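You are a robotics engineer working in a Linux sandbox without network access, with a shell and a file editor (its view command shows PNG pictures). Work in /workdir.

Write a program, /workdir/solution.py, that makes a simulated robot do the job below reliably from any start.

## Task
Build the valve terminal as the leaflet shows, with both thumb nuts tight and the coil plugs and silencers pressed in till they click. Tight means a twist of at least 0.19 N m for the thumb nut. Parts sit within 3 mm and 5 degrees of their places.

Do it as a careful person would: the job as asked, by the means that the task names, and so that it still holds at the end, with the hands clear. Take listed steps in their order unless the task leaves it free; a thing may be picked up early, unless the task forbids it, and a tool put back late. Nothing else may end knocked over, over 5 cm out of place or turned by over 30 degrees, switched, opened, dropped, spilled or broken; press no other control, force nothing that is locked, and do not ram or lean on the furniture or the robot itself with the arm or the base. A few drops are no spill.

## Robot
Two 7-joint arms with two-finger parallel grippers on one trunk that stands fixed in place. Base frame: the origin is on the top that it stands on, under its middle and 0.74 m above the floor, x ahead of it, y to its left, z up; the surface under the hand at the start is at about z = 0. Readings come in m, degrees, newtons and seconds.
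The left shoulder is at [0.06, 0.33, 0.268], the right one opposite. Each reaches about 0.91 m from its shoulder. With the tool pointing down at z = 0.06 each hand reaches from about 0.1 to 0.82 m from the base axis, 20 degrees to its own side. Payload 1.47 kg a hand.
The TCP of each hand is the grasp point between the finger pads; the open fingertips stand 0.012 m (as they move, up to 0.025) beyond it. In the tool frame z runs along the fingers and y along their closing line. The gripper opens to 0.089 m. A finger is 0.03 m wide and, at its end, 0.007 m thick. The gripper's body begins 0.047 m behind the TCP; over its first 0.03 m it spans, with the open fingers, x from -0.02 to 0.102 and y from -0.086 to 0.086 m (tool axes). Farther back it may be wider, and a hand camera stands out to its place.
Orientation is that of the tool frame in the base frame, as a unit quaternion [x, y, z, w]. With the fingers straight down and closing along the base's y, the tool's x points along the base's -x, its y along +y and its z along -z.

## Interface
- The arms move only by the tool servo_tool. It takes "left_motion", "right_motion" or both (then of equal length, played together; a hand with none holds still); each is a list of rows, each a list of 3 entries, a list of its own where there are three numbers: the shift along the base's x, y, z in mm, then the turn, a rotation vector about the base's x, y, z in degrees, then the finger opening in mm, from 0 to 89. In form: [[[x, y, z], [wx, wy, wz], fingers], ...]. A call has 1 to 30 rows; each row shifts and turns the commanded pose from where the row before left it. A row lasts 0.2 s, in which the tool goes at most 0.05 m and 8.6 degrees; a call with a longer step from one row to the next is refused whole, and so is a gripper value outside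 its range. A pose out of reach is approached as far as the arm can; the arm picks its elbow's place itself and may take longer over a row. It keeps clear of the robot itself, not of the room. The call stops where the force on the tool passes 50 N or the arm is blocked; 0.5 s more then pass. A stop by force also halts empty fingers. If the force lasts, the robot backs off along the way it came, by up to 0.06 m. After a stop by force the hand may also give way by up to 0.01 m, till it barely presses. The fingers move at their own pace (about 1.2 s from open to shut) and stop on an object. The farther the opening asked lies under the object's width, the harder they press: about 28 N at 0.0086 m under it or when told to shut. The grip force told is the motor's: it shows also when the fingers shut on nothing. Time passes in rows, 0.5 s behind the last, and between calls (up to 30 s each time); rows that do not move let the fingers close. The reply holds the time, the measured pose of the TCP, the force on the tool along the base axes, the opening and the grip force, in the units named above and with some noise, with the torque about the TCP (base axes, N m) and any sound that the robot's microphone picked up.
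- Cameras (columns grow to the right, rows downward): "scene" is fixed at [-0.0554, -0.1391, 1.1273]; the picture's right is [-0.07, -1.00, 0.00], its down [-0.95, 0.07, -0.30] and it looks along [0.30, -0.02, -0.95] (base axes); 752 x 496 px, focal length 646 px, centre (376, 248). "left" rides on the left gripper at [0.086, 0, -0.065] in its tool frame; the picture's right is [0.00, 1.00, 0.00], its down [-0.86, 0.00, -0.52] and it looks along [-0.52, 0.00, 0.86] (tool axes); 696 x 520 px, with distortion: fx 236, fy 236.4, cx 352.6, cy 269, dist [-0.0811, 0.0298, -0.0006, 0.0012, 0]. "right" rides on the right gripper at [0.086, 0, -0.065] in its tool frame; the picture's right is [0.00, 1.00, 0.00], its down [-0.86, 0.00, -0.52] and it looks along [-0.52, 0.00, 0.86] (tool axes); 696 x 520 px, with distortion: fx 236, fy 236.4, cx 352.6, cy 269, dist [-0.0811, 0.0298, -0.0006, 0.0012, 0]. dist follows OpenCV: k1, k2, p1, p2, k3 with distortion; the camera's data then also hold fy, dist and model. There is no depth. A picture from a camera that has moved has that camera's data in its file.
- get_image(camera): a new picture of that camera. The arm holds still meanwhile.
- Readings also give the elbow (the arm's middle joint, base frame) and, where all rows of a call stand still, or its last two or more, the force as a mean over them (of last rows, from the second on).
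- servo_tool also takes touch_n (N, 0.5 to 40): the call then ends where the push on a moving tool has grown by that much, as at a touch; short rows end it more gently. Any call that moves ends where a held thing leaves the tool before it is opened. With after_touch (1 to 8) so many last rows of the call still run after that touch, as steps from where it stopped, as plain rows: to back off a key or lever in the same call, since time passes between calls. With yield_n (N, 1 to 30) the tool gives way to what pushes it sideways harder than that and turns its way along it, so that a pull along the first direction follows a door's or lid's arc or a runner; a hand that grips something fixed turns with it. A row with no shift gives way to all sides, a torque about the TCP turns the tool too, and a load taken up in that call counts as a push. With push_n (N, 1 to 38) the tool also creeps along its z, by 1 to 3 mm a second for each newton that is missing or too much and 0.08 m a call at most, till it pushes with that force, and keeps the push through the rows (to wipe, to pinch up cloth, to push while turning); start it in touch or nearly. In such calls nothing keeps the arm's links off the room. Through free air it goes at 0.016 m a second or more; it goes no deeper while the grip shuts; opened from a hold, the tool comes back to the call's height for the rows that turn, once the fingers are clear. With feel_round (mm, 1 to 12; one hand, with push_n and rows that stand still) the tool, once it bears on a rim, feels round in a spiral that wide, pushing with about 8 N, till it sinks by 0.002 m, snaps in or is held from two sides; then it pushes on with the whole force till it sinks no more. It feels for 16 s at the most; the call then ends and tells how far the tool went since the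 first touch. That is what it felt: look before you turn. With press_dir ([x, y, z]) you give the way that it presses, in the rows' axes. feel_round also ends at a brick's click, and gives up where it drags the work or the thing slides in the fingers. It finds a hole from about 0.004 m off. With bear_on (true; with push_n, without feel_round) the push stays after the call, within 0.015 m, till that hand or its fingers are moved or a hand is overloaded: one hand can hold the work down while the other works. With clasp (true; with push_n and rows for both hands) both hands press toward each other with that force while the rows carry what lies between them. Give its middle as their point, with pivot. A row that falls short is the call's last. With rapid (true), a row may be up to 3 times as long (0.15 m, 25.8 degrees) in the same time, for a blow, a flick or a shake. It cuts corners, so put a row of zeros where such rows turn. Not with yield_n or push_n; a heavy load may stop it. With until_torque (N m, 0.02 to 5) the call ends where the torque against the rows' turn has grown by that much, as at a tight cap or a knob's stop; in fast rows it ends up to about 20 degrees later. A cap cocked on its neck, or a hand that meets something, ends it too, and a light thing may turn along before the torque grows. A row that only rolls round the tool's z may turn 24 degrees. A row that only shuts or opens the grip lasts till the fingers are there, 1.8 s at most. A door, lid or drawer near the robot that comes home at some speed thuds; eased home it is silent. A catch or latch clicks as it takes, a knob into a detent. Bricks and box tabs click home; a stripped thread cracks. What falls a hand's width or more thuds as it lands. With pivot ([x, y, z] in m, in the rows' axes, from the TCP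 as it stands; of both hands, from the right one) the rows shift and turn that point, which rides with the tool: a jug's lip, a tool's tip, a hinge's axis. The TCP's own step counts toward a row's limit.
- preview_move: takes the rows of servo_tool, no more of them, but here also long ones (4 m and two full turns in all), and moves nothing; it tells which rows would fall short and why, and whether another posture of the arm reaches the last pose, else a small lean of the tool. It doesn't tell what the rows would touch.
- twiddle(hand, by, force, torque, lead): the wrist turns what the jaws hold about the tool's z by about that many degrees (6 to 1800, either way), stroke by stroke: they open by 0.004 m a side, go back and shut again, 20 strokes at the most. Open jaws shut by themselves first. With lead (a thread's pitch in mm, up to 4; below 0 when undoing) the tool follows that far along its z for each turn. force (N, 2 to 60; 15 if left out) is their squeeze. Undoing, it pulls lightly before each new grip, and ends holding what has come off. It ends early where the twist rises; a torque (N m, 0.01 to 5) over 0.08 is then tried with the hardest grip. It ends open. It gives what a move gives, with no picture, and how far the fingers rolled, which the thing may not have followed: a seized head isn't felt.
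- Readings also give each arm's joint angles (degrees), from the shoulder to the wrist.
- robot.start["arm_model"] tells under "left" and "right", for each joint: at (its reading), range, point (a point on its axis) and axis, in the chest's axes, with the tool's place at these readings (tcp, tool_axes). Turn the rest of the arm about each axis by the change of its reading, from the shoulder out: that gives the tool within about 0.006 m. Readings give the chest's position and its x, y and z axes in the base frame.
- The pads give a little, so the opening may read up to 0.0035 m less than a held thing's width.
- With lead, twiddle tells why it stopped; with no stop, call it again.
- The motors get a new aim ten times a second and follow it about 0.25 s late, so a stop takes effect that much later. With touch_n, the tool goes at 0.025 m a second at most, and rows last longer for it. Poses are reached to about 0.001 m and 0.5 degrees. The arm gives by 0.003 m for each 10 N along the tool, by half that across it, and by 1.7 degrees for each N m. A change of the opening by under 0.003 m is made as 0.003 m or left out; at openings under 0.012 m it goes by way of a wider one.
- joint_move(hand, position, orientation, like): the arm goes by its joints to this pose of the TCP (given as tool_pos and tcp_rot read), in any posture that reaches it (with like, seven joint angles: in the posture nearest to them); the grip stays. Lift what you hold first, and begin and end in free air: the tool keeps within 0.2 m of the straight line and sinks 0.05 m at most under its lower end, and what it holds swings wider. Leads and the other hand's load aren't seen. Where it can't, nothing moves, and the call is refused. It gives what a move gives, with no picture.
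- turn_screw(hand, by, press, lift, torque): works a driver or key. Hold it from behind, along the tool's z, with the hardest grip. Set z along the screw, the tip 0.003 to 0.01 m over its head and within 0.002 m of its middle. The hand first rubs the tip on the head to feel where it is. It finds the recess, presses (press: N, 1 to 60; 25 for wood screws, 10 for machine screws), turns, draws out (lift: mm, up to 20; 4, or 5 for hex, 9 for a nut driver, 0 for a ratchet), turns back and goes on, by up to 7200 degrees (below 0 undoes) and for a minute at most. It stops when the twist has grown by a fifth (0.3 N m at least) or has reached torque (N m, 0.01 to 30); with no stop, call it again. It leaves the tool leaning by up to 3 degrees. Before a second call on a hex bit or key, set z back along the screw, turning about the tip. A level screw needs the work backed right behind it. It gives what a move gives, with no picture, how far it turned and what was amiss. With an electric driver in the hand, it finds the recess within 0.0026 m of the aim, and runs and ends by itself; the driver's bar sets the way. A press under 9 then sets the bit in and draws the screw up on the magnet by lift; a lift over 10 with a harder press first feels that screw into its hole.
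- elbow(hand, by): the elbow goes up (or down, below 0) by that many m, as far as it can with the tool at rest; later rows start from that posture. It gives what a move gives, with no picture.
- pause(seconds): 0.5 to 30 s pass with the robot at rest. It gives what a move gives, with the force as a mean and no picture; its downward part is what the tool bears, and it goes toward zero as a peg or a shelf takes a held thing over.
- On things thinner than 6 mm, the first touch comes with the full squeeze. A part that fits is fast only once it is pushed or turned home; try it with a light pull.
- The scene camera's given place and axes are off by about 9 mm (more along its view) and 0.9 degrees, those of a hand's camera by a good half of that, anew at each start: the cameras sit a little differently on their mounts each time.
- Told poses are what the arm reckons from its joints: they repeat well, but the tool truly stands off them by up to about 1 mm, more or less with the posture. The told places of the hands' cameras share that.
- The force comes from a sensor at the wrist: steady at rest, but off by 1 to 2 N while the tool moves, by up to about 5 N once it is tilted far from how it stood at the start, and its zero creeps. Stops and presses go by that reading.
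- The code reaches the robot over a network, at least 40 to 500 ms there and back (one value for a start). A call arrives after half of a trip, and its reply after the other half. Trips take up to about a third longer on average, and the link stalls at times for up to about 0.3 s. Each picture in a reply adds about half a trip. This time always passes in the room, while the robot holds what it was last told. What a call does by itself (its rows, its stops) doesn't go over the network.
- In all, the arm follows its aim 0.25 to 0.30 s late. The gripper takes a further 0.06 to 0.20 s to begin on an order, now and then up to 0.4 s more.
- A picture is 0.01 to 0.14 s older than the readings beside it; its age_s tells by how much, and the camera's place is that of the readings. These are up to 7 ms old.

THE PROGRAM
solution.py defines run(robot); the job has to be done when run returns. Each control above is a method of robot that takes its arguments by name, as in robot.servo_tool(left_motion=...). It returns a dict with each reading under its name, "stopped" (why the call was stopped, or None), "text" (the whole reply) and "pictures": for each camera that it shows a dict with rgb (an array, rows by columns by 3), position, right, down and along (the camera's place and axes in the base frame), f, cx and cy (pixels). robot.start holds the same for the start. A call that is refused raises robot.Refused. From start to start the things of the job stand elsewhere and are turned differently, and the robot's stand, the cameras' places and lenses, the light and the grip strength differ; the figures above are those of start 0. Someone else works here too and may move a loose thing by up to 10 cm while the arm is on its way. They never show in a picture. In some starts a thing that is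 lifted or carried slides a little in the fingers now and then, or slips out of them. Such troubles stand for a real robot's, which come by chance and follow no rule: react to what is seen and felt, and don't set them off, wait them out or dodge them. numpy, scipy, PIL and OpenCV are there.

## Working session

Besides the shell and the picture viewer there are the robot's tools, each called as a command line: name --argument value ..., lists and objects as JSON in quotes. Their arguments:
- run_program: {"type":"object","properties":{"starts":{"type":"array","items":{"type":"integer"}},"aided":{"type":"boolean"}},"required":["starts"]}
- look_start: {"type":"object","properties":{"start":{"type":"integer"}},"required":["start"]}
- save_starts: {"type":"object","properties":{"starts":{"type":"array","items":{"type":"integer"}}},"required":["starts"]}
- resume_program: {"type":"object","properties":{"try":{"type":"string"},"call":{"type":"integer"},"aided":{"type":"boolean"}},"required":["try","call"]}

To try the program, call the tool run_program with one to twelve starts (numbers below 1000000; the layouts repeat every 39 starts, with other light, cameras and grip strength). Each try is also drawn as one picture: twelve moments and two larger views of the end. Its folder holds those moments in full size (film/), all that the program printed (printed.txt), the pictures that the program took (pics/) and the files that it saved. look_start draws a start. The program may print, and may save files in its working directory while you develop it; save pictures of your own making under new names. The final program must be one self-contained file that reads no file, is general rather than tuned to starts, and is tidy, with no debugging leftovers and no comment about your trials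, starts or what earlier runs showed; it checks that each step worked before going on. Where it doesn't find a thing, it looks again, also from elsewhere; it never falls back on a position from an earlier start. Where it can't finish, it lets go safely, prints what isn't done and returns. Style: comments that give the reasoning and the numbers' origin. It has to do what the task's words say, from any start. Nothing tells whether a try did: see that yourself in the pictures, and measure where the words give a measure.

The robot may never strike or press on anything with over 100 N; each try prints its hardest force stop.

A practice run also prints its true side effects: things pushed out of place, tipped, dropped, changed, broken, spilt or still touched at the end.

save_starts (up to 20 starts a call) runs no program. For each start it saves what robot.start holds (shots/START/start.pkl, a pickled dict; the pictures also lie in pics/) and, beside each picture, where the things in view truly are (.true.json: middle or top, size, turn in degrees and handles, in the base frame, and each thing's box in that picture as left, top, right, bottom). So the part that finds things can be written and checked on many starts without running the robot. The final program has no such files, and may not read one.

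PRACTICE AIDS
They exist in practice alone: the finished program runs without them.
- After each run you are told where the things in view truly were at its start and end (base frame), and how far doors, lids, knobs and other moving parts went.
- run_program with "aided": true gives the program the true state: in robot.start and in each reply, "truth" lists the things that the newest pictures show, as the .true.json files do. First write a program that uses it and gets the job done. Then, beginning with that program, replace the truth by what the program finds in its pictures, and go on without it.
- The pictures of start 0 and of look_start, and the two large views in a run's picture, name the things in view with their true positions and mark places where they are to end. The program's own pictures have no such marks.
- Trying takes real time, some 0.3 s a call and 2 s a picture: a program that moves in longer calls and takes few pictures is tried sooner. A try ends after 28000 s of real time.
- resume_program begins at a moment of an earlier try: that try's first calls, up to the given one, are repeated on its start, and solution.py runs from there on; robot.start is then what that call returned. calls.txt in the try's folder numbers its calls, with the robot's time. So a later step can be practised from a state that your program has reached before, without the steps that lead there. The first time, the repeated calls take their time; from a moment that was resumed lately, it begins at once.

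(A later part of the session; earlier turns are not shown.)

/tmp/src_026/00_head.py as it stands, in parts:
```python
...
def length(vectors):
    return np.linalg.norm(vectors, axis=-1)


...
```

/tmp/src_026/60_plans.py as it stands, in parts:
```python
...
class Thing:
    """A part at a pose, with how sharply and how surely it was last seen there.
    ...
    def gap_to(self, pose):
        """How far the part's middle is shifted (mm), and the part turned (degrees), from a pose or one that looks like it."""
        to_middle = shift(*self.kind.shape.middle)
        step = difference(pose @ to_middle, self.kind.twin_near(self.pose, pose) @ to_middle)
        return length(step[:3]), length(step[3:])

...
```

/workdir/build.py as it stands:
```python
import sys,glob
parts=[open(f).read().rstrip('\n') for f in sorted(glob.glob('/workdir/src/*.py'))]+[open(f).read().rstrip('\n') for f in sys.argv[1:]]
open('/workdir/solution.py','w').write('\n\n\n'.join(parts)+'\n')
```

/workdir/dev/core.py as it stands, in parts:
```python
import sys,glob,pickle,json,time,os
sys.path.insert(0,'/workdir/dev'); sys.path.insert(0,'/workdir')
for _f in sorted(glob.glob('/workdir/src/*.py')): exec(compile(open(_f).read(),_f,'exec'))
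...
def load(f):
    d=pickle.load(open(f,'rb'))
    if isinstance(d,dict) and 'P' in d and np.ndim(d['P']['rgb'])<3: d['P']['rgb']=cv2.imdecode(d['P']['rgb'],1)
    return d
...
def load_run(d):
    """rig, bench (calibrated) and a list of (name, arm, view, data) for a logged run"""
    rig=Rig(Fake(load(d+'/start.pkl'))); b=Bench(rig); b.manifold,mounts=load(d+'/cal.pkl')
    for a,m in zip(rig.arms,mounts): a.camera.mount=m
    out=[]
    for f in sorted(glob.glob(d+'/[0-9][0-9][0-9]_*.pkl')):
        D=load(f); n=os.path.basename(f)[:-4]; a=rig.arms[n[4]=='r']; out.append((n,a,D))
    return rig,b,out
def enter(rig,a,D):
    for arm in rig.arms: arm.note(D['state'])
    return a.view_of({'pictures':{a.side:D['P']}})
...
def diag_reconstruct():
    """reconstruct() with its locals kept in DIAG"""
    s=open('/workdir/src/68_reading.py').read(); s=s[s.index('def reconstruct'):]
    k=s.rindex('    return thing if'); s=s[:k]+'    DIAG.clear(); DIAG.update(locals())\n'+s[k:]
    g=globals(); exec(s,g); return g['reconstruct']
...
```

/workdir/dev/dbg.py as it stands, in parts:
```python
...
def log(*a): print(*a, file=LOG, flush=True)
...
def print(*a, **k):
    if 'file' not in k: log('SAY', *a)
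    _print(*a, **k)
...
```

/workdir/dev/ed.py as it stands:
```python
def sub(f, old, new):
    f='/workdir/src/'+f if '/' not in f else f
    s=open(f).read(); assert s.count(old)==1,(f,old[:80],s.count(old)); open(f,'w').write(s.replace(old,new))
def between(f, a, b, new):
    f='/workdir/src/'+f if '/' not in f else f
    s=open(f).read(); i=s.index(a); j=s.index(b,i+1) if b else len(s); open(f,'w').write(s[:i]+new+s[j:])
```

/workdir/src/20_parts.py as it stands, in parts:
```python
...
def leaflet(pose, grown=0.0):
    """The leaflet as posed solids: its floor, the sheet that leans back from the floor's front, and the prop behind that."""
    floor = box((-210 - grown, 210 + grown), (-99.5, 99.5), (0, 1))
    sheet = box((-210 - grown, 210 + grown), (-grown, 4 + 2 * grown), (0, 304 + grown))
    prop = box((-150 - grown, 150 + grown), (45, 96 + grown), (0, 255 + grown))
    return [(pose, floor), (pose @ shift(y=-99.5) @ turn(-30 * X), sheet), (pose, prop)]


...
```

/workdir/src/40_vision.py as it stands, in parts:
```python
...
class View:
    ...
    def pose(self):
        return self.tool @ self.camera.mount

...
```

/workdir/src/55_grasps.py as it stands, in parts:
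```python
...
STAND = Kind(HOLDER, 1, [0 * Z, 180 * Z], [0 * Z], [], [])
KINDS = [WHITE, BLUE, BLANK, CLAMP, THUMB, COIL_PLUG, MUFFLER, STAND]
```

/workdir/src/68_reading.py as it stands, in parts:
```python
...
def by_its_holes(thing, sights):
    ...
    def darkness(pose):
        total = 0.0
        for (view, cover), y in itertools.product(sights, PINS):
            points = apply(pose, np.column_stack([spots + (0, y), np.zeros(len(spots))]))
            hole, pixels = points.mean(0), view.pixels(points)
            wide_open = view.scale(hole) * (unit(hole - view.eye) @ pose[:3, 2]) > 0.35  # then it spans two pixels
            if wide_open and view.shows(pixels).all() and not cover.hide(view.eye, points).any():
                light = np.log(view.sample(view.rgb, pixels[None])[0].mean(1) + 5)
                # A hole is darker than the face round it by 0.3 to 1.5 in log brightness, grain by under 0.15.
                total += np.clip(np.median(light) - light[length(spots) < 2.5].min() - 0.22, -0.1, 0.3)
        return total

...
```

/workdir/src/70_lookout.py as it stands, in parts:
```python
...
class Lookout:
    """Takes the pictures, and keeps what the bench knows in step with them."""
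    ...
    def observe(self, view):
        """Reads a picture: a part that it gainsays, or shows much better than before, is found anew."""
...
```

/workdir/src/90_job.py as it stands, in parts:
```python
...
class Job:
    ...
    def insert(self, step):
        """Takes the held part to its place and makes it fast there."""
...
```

```bash
cd /workdir && export OMP_NUM_THREADS=1 && python - <<'E'
import sys; sys.path.insert(0,'/workdir/dev')
from ed import *
sub('68_reading.py','''                # A hole is darker than the face round it by 0.3 to 1.5 in log brightness, grain by under 0.15.
                total += np.clip(np.median(light) - light[length(spots) < 2.5].min() - 0.22, -0.1, 0.3)''','''                # A hole is darker than the face round it by 0.45 to 2.2 in log brightness, grain by under 0.15.
                total += np.clip(np.median(light) - light[length(spots) < 2.5].min() - 0.28, -0.1, 0.3)''')
E
cat > dev/t55.py <<'E'
from core import *
import re
# replay of observe() on logged pictures, against the truth and the logged result
KK={k.name:k for k in KINDS}
def mk(t):
    x=Thing(KK[t[0]],t[1]); x.fitted,x.sharpness,x.trust=t[2:5]; return x
E_=[]
for run in sys.argv[1:]:
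    d='runs/'+run; rig,b,out=load_run(d); lo=Lookout(b)
    if os.path.exists(d+'/tent.pkl') and run>='026': lo.sheets=leaflet(load(d+'/tent.pkl'),8)
    by=dict(re.findall(r'PIC (\w+) by (\w+)',open(d+'/log.txt').read()))
    for i,(n,a,D) in enumerate(out[:-1]):
        if by[n] not in('look_again','set_down','drag','recover') or D['hold']: continue
        v=enter(rig,a,D); b.things[:]=[mk(t) for t in D['things']]
        loose=[t for t in b.things if not t.fitted and t.kind is not STAND]
        if not loose: continue
        t=min(loose,key=lambda t:length((t.middle-v.tool[:3,3])[:2]))
        if length((t.middle-v.tool[:3,3])[:2])>110 or t.studied: continue
        t.sharpness=0
        if by[n]!='look_again': lo.upset.add(t.kind)
        lo.observe(v)
        new=min(b.loose(t.kind),key=lambda u:length(u.middle-t.middle),default=None)
        old=min([mk(u) for u in out[i+1][2]['things'] if u[0]==t.kind.name],key=lambda u:length(u.middle-t.middle),default=None)
        tr=[1000*np.array(u['centre']) for u in D['truth'] or [] if t.kind.name.split()[-1] in u['name']]
        if not(new and old and tr): print(run,n,t.kind.name,'none',new,old); continue
        e=[min(length((x.middle-c)[:2]) for c in tr) for x in (t,old,new)]; g=new.gap_to(old.pose); E_.append(e)
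        if g[0]>1.2 or g[1]>5 or e[2]>3: print(run,n,by[n],t.kind.name,'err before/old/new',np.round(e,1),'gap',np.round(g,1),'up',new.pose[2,2].round(1),old.pose[2,2].round(1),flush=True)
E_=np.array(E_); print(len(E_),np.percentile(E_,[50,90,97],axis=0))
E
(timeout 570 python dev/t55.py 026_start3 026_start13 025_start0 025_start1 025_start11 025_start12 > /tmp/a.txt 2>&1 &) ; timeout 570 python dev/t55.py 025_start13 025_start15 025_start17 025_start18 025_start2 025_start4 025_start5 025_start3 > /tmp/b.txt 2>&1; sleep 5; cat /tmp/a.txt /tmp/b.txt
```

```text
026_start3 009_r look_again clamp bar err before/old/new [ 1.3 36.7  1.8] gap [35.9  0. ] up 1.0 1.0
026_start3 010_r recover clamp bar err before/old/new [36.7 36.7 36.7] gap [0.1 0. ] up 1.0 1.0
026_start3 012_r look_again clamp bar err before/old/new [ 1.5 59.9  1.7] gap [58.9  0. ] up 1.0 1.0
026_start3 016_r look_again clamp bar err before/old/new [ 1.3 38.8  1.2] gap [39.4  0. ] up 1.0 1.0
026_start3 020_r recover blue valve err before/old/new [8.6 8.6 0.4] gap [8.3 8.4] up 1.0 1.0
026_start3 036_l set_down white valve err before/old/new [0.4 0.9 0.8] gap [1.4 0.2] up 1.0 1.0
026_start3 089_l set_down blanking block err before/old/new [1.2 0.9 0.8] gap [  0.3 179.8] up -1.0 1.0
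026_start3 090_l recover blanking block err before/old/new [0.9 0.9 0.9] gap [  0. 180.] up -1.0 1.0
026_start3 091_l look_again blanking block err before/old/new [0.9 1.2 1.2] gap [  0. 180.] up -1.0 1.0
026_start3 098_l blanking block none <core.Thing object at 0x7fb8d19c5ac0> <core.Thing object at 0x7fb8d19c5e20>
026_start3 099_l blanking block none <core.Thing object at 0x7fb8d19c6570> <core.Thing object at 0x7fb8d19c5ac0>
026_start3 100_r blanking block none <core.Thing object at 0x7fb8d19c6600> <core.Thing object at 0x7fb8d19c6570>
026_start3 107_r set_down blanking block err before/old/new [0.3 1.7 0.9] gap [  1.6 179.8] up -1.0 1.0
026_start3 108_r recover blanking block err before/old/new [1.7 1.7 1.5] gap [  0.2 180. ] up -1.0 1.0
026_start3 109_r look_again blanking block err before/old/new [1.7 1.4 1.4] gap [  0. 180.] up -1.0 1.0
026_start3 116_r set_down blanking block err before/old/new [1.3 0.3 0.5] gap [  0.5 179.8] up -1.0 1.0
026_start3 117_r recover blanking block err before/old/new [0.3 0.3 0.4] gap [  0. 180.] up -1.0 1.0
026_start3 118_r look_again blanking block err before/old/new [0.3 0.3 0.3] gap [  0. 180.] up -1.0 1.0
026_start3 125_r blanking block none <core.Thing object at 0x7fb8d19c69f0> <core.Thing object at 0x7fb8d19c6600>
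026_start3 126_r blanking block none <core.Thing object at 0x7fb8d19c59a0> <core.Thing object at 0x7fb8d19c69f0>
026_start13 059_l look_again blanking block err before/old/new [ 1.6 68.9  0.9] gap [69.4  0. ] up 0.0 0.0
026_start13 061_l look_again blanking block err before/old/new [0.8 0.7 0.7] gap [  0.  179.9] up 0.0 -0.0
026_start13 062_l recover blanking block err before/old/new [0.7 0.7 0.8] gap [  0.1 180. ] up 0.0 -0.0
026_start13 101_l recover thumb nut err before/old/new [4.3 4.3 4.3] gap [0. 0.] up -1.0 -1.0
026_start13 117_r look_again thumb nut err before/old/new [1.3 2.  0.2] gap [ 4.1 90. ] up 0.0 1.0
026_start13 160_l look_again thumb nut err before/old/new [0.3 0.9 0.4] gap [ 0.9 17. ] up 0.0 -0.0
025_start0 011_l set_down coil plug err before/old/new [0.9 7.1 0.6] gap [ 8.2 90.1] up 0.0 -1.0
025_start0 069_l recover thumb nut err before/old/new [2.1 2.1 2. ] gap [  3.5 180. ] up -1.0 1.0
025_start0 074_l recover thumb nut err before/old/new [2.1 2.1 2.6] gap [0.5 6.1] up 1.0 1.0
025_start0 076_l recover thumb nut err before/old/new [2.1 2.1 1.2] gap [ 3.8 90. ] up 0.0 1.0
025_start0 079_l recover thumb nut err before/old/new [2.1 2.1 3. ] gap [ 3.1 38.5] up 0.8 1.0
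025_start1 029_l set_down blue valve err before/old/new [2.5 1.1 2.5] gap [2.2 0.2] up 1.0 1.0
025_start11 034_r look_again clamp bar err before/old/new [ 0.6 39.   0.4] gap [39.3  0.2] up 1.0 1.0
025_start11 035_r drag clamp bar err before/old/new [5.7 1.8 2.9] gap [4.6 1.4] up 1.0 1.0
025_start11 042_l look_again thumb nut err before/old/new [1.  0.2 0.2] gap [0. 7.] up 1.0 1.0
025_start11 050_l look_again thumb nut err before/old/new [0.2 1.1 1.1] gap [0.  5.6] up 1.0 1.0
025_start12 010_r look_again silencer err before/old/new [ 0.9 71.   0.9] gap [70.1  0. ] up -0.1 -0.1
025_start12 011_r drag silencer err before/old/new [53.8  4.6  4.6] gap [0. 0.] up -0.1 -0.1
025_start12 039_r look_again clamp bar err before/old/new [ 0.6 21.6  1.3] gap [21.  0.] up 1.0 1.0
207 [[ 1.36  1.22  1.13]
 [ 4.09  2.13  2.01]
 [ 8.43 33.95  2.88]]
025_start13 043_r look_again clamp bar err before/old/new [0.7 6.9 0.5] gap [7.4 0. ] up 1.0 1.0
025_start13 050_r set_down clamp bar err before/old/new [ 6.6 13.1  4.8] gap [8.4 1.6] up 1.0 1.0
025_start13 051_r recover clamp bar err before/old/new [13.1 13.1  0.4] gap [13.2  0. ] up 1.0 1.0
025_start13 192_r look_again silencer err before/old/new [ 1.1 70.   0.7] gap [70.1  0.1] up -0.1 -0.1
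025_start15 014_r look_again clamp bar err before/old/new [ 0.8 10.8  0.7] gap [10.8  0. ] up 1.0 1.0
025_start15 015_r recover clamp bar err before/old/new [10.8 10.8  0.8] gap [10.8  0. ] up 1.0 1.0
025_start15 021_l look_again blue valve err before/old/new [4.4 3.1 3.1] gap [0. 0.] up 1.0 1.0
025_start15 041_r look_again clamp bar err before/old/new [10.8 17.8 10.8] gap [28.5  0. ] up 1.0 1.0
025_start15 042_r recover clamp bar err before/old/new [17.8 17.8  6.6] gap [24.4  0. ] up 1.0 1.0
025_start15 043_r look_again clamp bar err before/old/new [17.8  1.2 14.9] gap [16.1  0. ] up 1.0 1.0
025_start15 044_r recover clamp bar err before/old/new [1.2 1.2 0.5] gap [1.5 0. ] up 1.0 1.0
025_start15 045_r look_again clamp bar err before/old/new [ 1.2 68.7  0.8] gap [69.3  0. ] up 1.0 1.0
025_start15 047_r look_again clamp bar err before/old/new [1.3 3.8 1.9] gap [2.2 0. ] up 1.0 1.0
025_start15 049_r recover clamp bar err before/old/new [4.  3.4 3.4] gap [0. 0.] up 1.0 1.0
025_start15 050_r look_again clamp bar err before/old/new [3.4 3.7 2.9] gap [6.1 0. ] up 1.0 1.0
025_start15 066_r recover thumb nut err before/old/new [32.2  3.   1.1] gap [  4.  124.1] up 0.8 0.0
025_start15 067_r look_again thumb nut err before/old/new [3.  1.4 1.5] gap [  3.1 113.9] up 0.8 -0.0
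025_start15 068_r recover thumb nut err before/old/new [1.4 1.4 1. ] gap [  2.7 103.7] up 0.8 -0.0
025_start15 069_r look_again thumb nut err before/old/new [1.4 2.5 1.6] gap [ 3.  38.1] up 0.8 1.0
025_start15 070_r recover thumb nut err before/old/new [2.5 2.5 2.4] gap [ 2.8 38.2] up 0.8 1.0
025_start15 071_r look_again thumb nut err before/old/new [2.5 2.5 2.2] gap [ 2.5 38.4] up 0.8 1.0
025_start15 073_r recover thumb nut err before/old/new [2.4 2.9 1.4] gap [  4.5 109.3] up 0.8 -0.0
025_start15 074_r recover thumb nut err before/old/new [2.9 2.9 0.9] gap [  4.  107.3] up 0.8 -0.0
025_start15 075_r recover thumb nut err before/old/new [2.9 2.9 1.1] gap [  4.2 109.2] up 0.8 -0.0
025_start15 076_r look_again thumb nut err before/old/new [2.9 1.1 3.3] gap [ 3.3 38. ] up 0.8 1.0
025_start15 079_r recover thumb nut err before/old/new [1.1 1.1 3.1] gap [ 3.1 38.3] up 0.8 1.0
025_start15 080_r look_again thumb nut err before/old/new [1.1 3.  0.2] gap [ 3.9 38. ] up 0.8 1.0
025_start15 082_r recover thumb nut err before/old/new [3.2 3.2 0.7] gap [ 3.4 38.7] up 0.8 1.0
025_start15 083_r look_again thumb nut err before/old/new [3.2 3.7 0.2] gap [  3.8 127.3] up 0.8 -0.0
025_start15 084_r recover thumb nut err before/old/new [3.7 3.7 0.2] gap [  3.8 126. ] up 0.8 -0.0
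025_start15 085_r look_again thumb nut err before/old/new [3.7 3.7 3.7] gap [0. 0.] up -0.0 -0.0
025_start15 087_r recover thumb nut err before/old/new [3.4 3.4 3.4] gap [0. 0.] up 0.0 0.0
025_start15 088_r look_again thumb nut err before/old/new [3.4 3.4 3.4] gap [0. 0.] up 0.0 0.0
025_start15 090_r recover thumb nut err before/old/new [3.1 3.1 3.1] gap [0. 0.] up -0.0 -0.0
025_start17 090_l look_again coil plug err before/old/new [ 1.1 68.4  1.9] gap [70.1  0.1] up -0.0 -0.0
025_start17 157_r look_again coil plug err before/old/new [51.3 75.7 75.2] gap [0.7 0.4] up -1.0 -1.0
025_start17 159_l coil plug none None <core.Thing object at 0x7f39b7c4db50>
025_start17 160_l recover silencer err before/old/new [1.  1.  0.7] gap [1.8 1.9] up -0.1 -0.1
025_start17 212_l coil plug none None <core.Thing object at 0x7f39b7c4d520>
025_start17 213_l recover silencer err before/old/new [1.  1.  0.5] gap [1.5 1.2] up -0.1 -0.1
025_start18 008_r look_again coil plug err before/old/new [ 1.2 70.7  1.2] gap [69.9  0.1] up -0.0 -0.0
025_start18 013_l set_down white valve err before/old/new [0.9 1.  0.9] gap [3.4 0.5] up 1.0 1.0
025_start18 027_r look_again white valve err before/old/new [0.5 1.1 0.3] gap [1.1 6.9] up 1.0 1.0
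025_start18 123_l look_again silencer err before/old/new [ 0.3 70.4  0.9] gap [69.6  0.2] up -0.1 -0.1
025_start18 126_l look_again silencer err before/old/new [ 0.3 69.5  0.7] gap [68.7  4.1] up -0.1 -0.1
025_start18 128_l look_again silencer err before/old/new [ 0.4 70.   0.3] gap [69.7  0.7] up -0.1 -0.1
025_start18 130_l look_again silencer err before/old/new [ 0.6 70.4  0.4] gap [70.2  0. ] up -0.1 -0.1
025_start18 132_l look_again silencer err before/old/new [ 0.4 69.6  0.1] gap [69.5  0.1] up -0.1 -0.1
025_start18 134_r look_again silencer err before/old/new [ 0.1 39.3  0.6] gap [39.8  0.1] up -0.1 -0.1
025_start18 136_r look_again silencer err before/old/new [ 0.9 19.9  1.3] gap [20.8  0. ] up -0.1 -0.1
025_start2 007_r look_again clamp bar err before/old/new [ 0.5 18.5  0.5] gap [18.6  0. ] up 1.0 1.0
025_start2 013_r set_down blue valve err before/old/new [1.5 1.5 1.5] gap [1.6 0.2] up 1.0 1.0
025_start2 029_l look_again white valve err before/old/new [ 0.7 69.3  1.4] gap [68.8  0.5] up 0.0 0.0
025_start2 071_r look_again thumb nut err before/old/new [0.2 0.4 0.4] gap [0.  6.5] up 1.0 1.0
025_start4 008_l look_again silencer err before/old/new [ 1.3 39.7  1.3] gap [40.2  3.7] up -0.1 -0.1
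025_start4 009_l drag silencer err before/old/new [18.5  0.7  1.5] gap [1.2 4.1] up -0.1 -0.1
025_start4 021_l look_again white valve err before/old/new [0.9 2.6 1.2] gap [1.5 0.9] up 1.0 1.0
025_start4 033_l set_down blue valve err before/old/new [0.7 1.  1. ] gap [1.2 0.3] up 1.0 1.0
025_start4 061_l look_again thumb nut err before/old/new [3.  1.2 0.9] gap [0.4 6.1] up 1.0 1.0
025_start4 063_l look_again thumb nut err before/old/new [1.2 2.7 1.4] gap [ 1.9 54.2] up 0.8 0.0
025_start4 064_l recover thumb nut err before/old/new [2.7 2.7 1.4] gap [ 1.9 54.4] up 0.8 0.0
025_start4 065_l look_again thumb nut err before/old/new [2.7 2.8 1.3] gap [ 4.3 38.7] up 0.8 1.0
025_start4 066_l recover thumb nut err before/old/new [2.8 2.8 1.1] gap [ 4.2 38.6] up 0.8 1.0
025_start4 069_l recover thumb nut err before/old/new [2.5 1.9 2.6] gap [ 2.6 38.3] up 0.8 1.0
025_start4 070_l look_again thumb nut err before/old/new [1.9 0.7 1.2] gap [ 2.8 38. ] up 0.8 1.0
025_start4 072_l recover thumb nut err before/old/new [1.1 1.4 1.1] gap [  2.8 124.4] up 0.8 0.0
025_start4 073_l look_again thumb nut err before/old/new [1.4 1.8 1.6] gap [ 1.3 52. ] up 0.8 -0.0
025_start4 074_l recover thumb nut err before/old/new [1.8 1.8 1.4] gap [ 1.4 52.2] up 0.8 -0.0
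025_start4 075_l look_again thumb nut err before/old/new [1.8 2.  1.4] gap [ 3.8 38. ] up 0.8 1.0
025_start4 076_l recover thumb nut err before/old/new [2.  2.  1.4] gap [ 3.7 38. ] up 0.8 1.0
025_start4 079_l recover thumb nut err before/old/new [2.2 1.4 1.2] gap [ 2.5 76.8] up 0.8 -0.0
025_start4 080_l look_again thumb nut err before/old/new [1.4 1.4 2.6] gap [ 2.7 38.3] up 0.8 1.0
025_start4 081_l recover thumb nut err before/old/new [1.4 1.4 1.5] gap [ 2.7 38.1] up 0.8 1.0
025_start4 082_l look_again thumb nut err before/old/new [1.4 1.3 1.4] gap [  2.6 128. ] up 0.8 0.0
025_start4 083_l recover thumb nut err before/old/new [1.3 1.3 1.4] gap [  2.6 128. ] up 0.8 0.0
025_start4 084_l look_again thumb nut err before/old/new [ 1.3 40.7  1.9] gap [40.7 38.1] up 0.8 1.0
025_start4 086_l look_again thumb nut err before/old/new [1.2 0.7 0.7] gap [0.  5.2] up 1.0 1.0
025_start4 115_l look_again silencer err before/old/new [0.4 0.4 2. ] gap [1.6 2.5] up -0.1 -0.1
```

```bash
cd /workdir && export OMP_NUM_THREADS=1 && (timeout 400 python dev/simplan.py fall "range(0,4)" 5 > /tmp/a.txt 2>&1 &) ; timeout 400 python dev/simplan.py - "[6,7,8,9,10,14,16,19]" 1 > /tmp/b.txt 2>&1; cat /tmp/a.txt /tmp/b.txt | cut -c1-220; python -m pyflakes src/*.py 2>/dev/null | head -1; python build.py dev/dbg.py && python -c "import solution" && rm -f log.txt
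```

```text
0 5 blue valve in station 5 rest 1 [274. 259.  11.] [-489.  -27.   11.] True ['r> 17+2+2', 'l> 24+1+16', 'l 0+2+19'] 3.1s
0 5 blanking block in station 4 rest 1 [407. -47.  11.] [-183.  106.   11.] True ['l> 17+1+2', 'l> 24+1+8', 'l 12+2+16'] 4.9s
1 6 white valve in station 1 rest 4 [351. 281.  27.] [-210.   52.   27.] True ['r> 13+2+2', 'l> 20+1+8', 'r 0+2+2'] 4.5s
1 6 blue valve in station 2 rest 3 [153. 339.  27.] [-269. -146.   27.] True ['drag l [ 39. -58.   0.] lean 45 c26', 'l> 20+61+2', 'l> 20+2+8', 'l 0+13+25'] 9.4s
1 6 white valve in station 3 rest 2 [344. 294.  11.] [-224.   45.   11.] True ['drag r [ 8. 39.  0.] lean 0 c20', 'r> 24+2+3', 'r> 24+2+18', 'l 0+2+19'] 11.3s
2 7 white valve in station 1 rest 5 [428. 134.  17.] [-64. 128.  17.] True ['l> 20+20+10', 'l> 20+2+10', 'l 0+2+12'] 5.1s
2 7 blue valve in station 5 rest 2 [310. 610.  11.] [-540.   11.   11.] True ['l> 17+3+6', 'l> 24+13+3', 'r 12+8+2'] 6.0s
3 8 white valve in station 1 rest 5 [219. 325.  17.] [-255.  -82.   17.] True ['l> 13+19+3', 'r> 20+20+13', 'r 0+2+1'] 3.7s
3 8 blue valve in station 2 rest 2 [ 60. 151.  11.] [ -81. -241.   11.] True ['r> 24+31+1', 'l> 24+10+17', 'r 0+2+17'] 10.9s
3 8 white valve in station 3 rest 2 [304. 476.  11.] [-406.    3.   11.] True ['l> 24+1+10', 'l> 24+3+15', 'r 0+2+17'] 4.9s
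3 8 blue valve in station 5 rest 5 [283. 442.  17.] [-372.  -18.   17.] True ['l> 13+15+9', 'l> 20+10+9', 'r 0+12+2'] 5.5s
3 8 blanking block in station 4 rest 3 [193. 325.  15.] [-255. -108.   15.] True ['l> 20+15+2', 'r> 20+2+17', 'r 0+3+18'] 8.1s
3 8 right thumb nut rest 1 [78. 28. 12.] [  41. -223.   12.] True ['drag r [69. 14.  0.] lean 0 c38', 'l> 20+2+14', 'r 0+1+2'] 8.3s
n 56 fail 0 moves Counter({2: 28, 1: 15, 3: 11, 4: 2}) flipped 0 noroute 0 time 4.2 max 11.3
leeways Counter({70: 108, 150: 1}) height pct [143.36 163.4  172.31 184.77] len [240.67 414.56 512.14 869.29] time [0.21 0.47 0.76 4.  ]
19 20 right silencer rest 0 [ -1. -81.   8.] [ 153. -303.    8.] True ['drag l [ 14. -69.   0.] lean 25 c33', 'r 0+14+24'] 10.9s
n 111 fail 0 moves Counter({1: 65, 2: 46}) flipped 0 noroute 0 time 2.8 max 14.2
leeways Counter({70: 154, inf: 2}) height pct [144.69 170.88 191.32 778.26] len [ 252.88  513.74  664.19 2019.85] time [0.19 0.44 0.92 9.96]
silencer inf 778 2020 10s [ 68. -29.  59. 171. -29.  60. 140.] [48. 47.  5. 70. 29. 80. 57.]
silencer inf 481 1676 2s [-139.   -4.  -72.  153.  -33.   83.  166.] [  7. -28.  31. 167.  81.  34.  74.]
```

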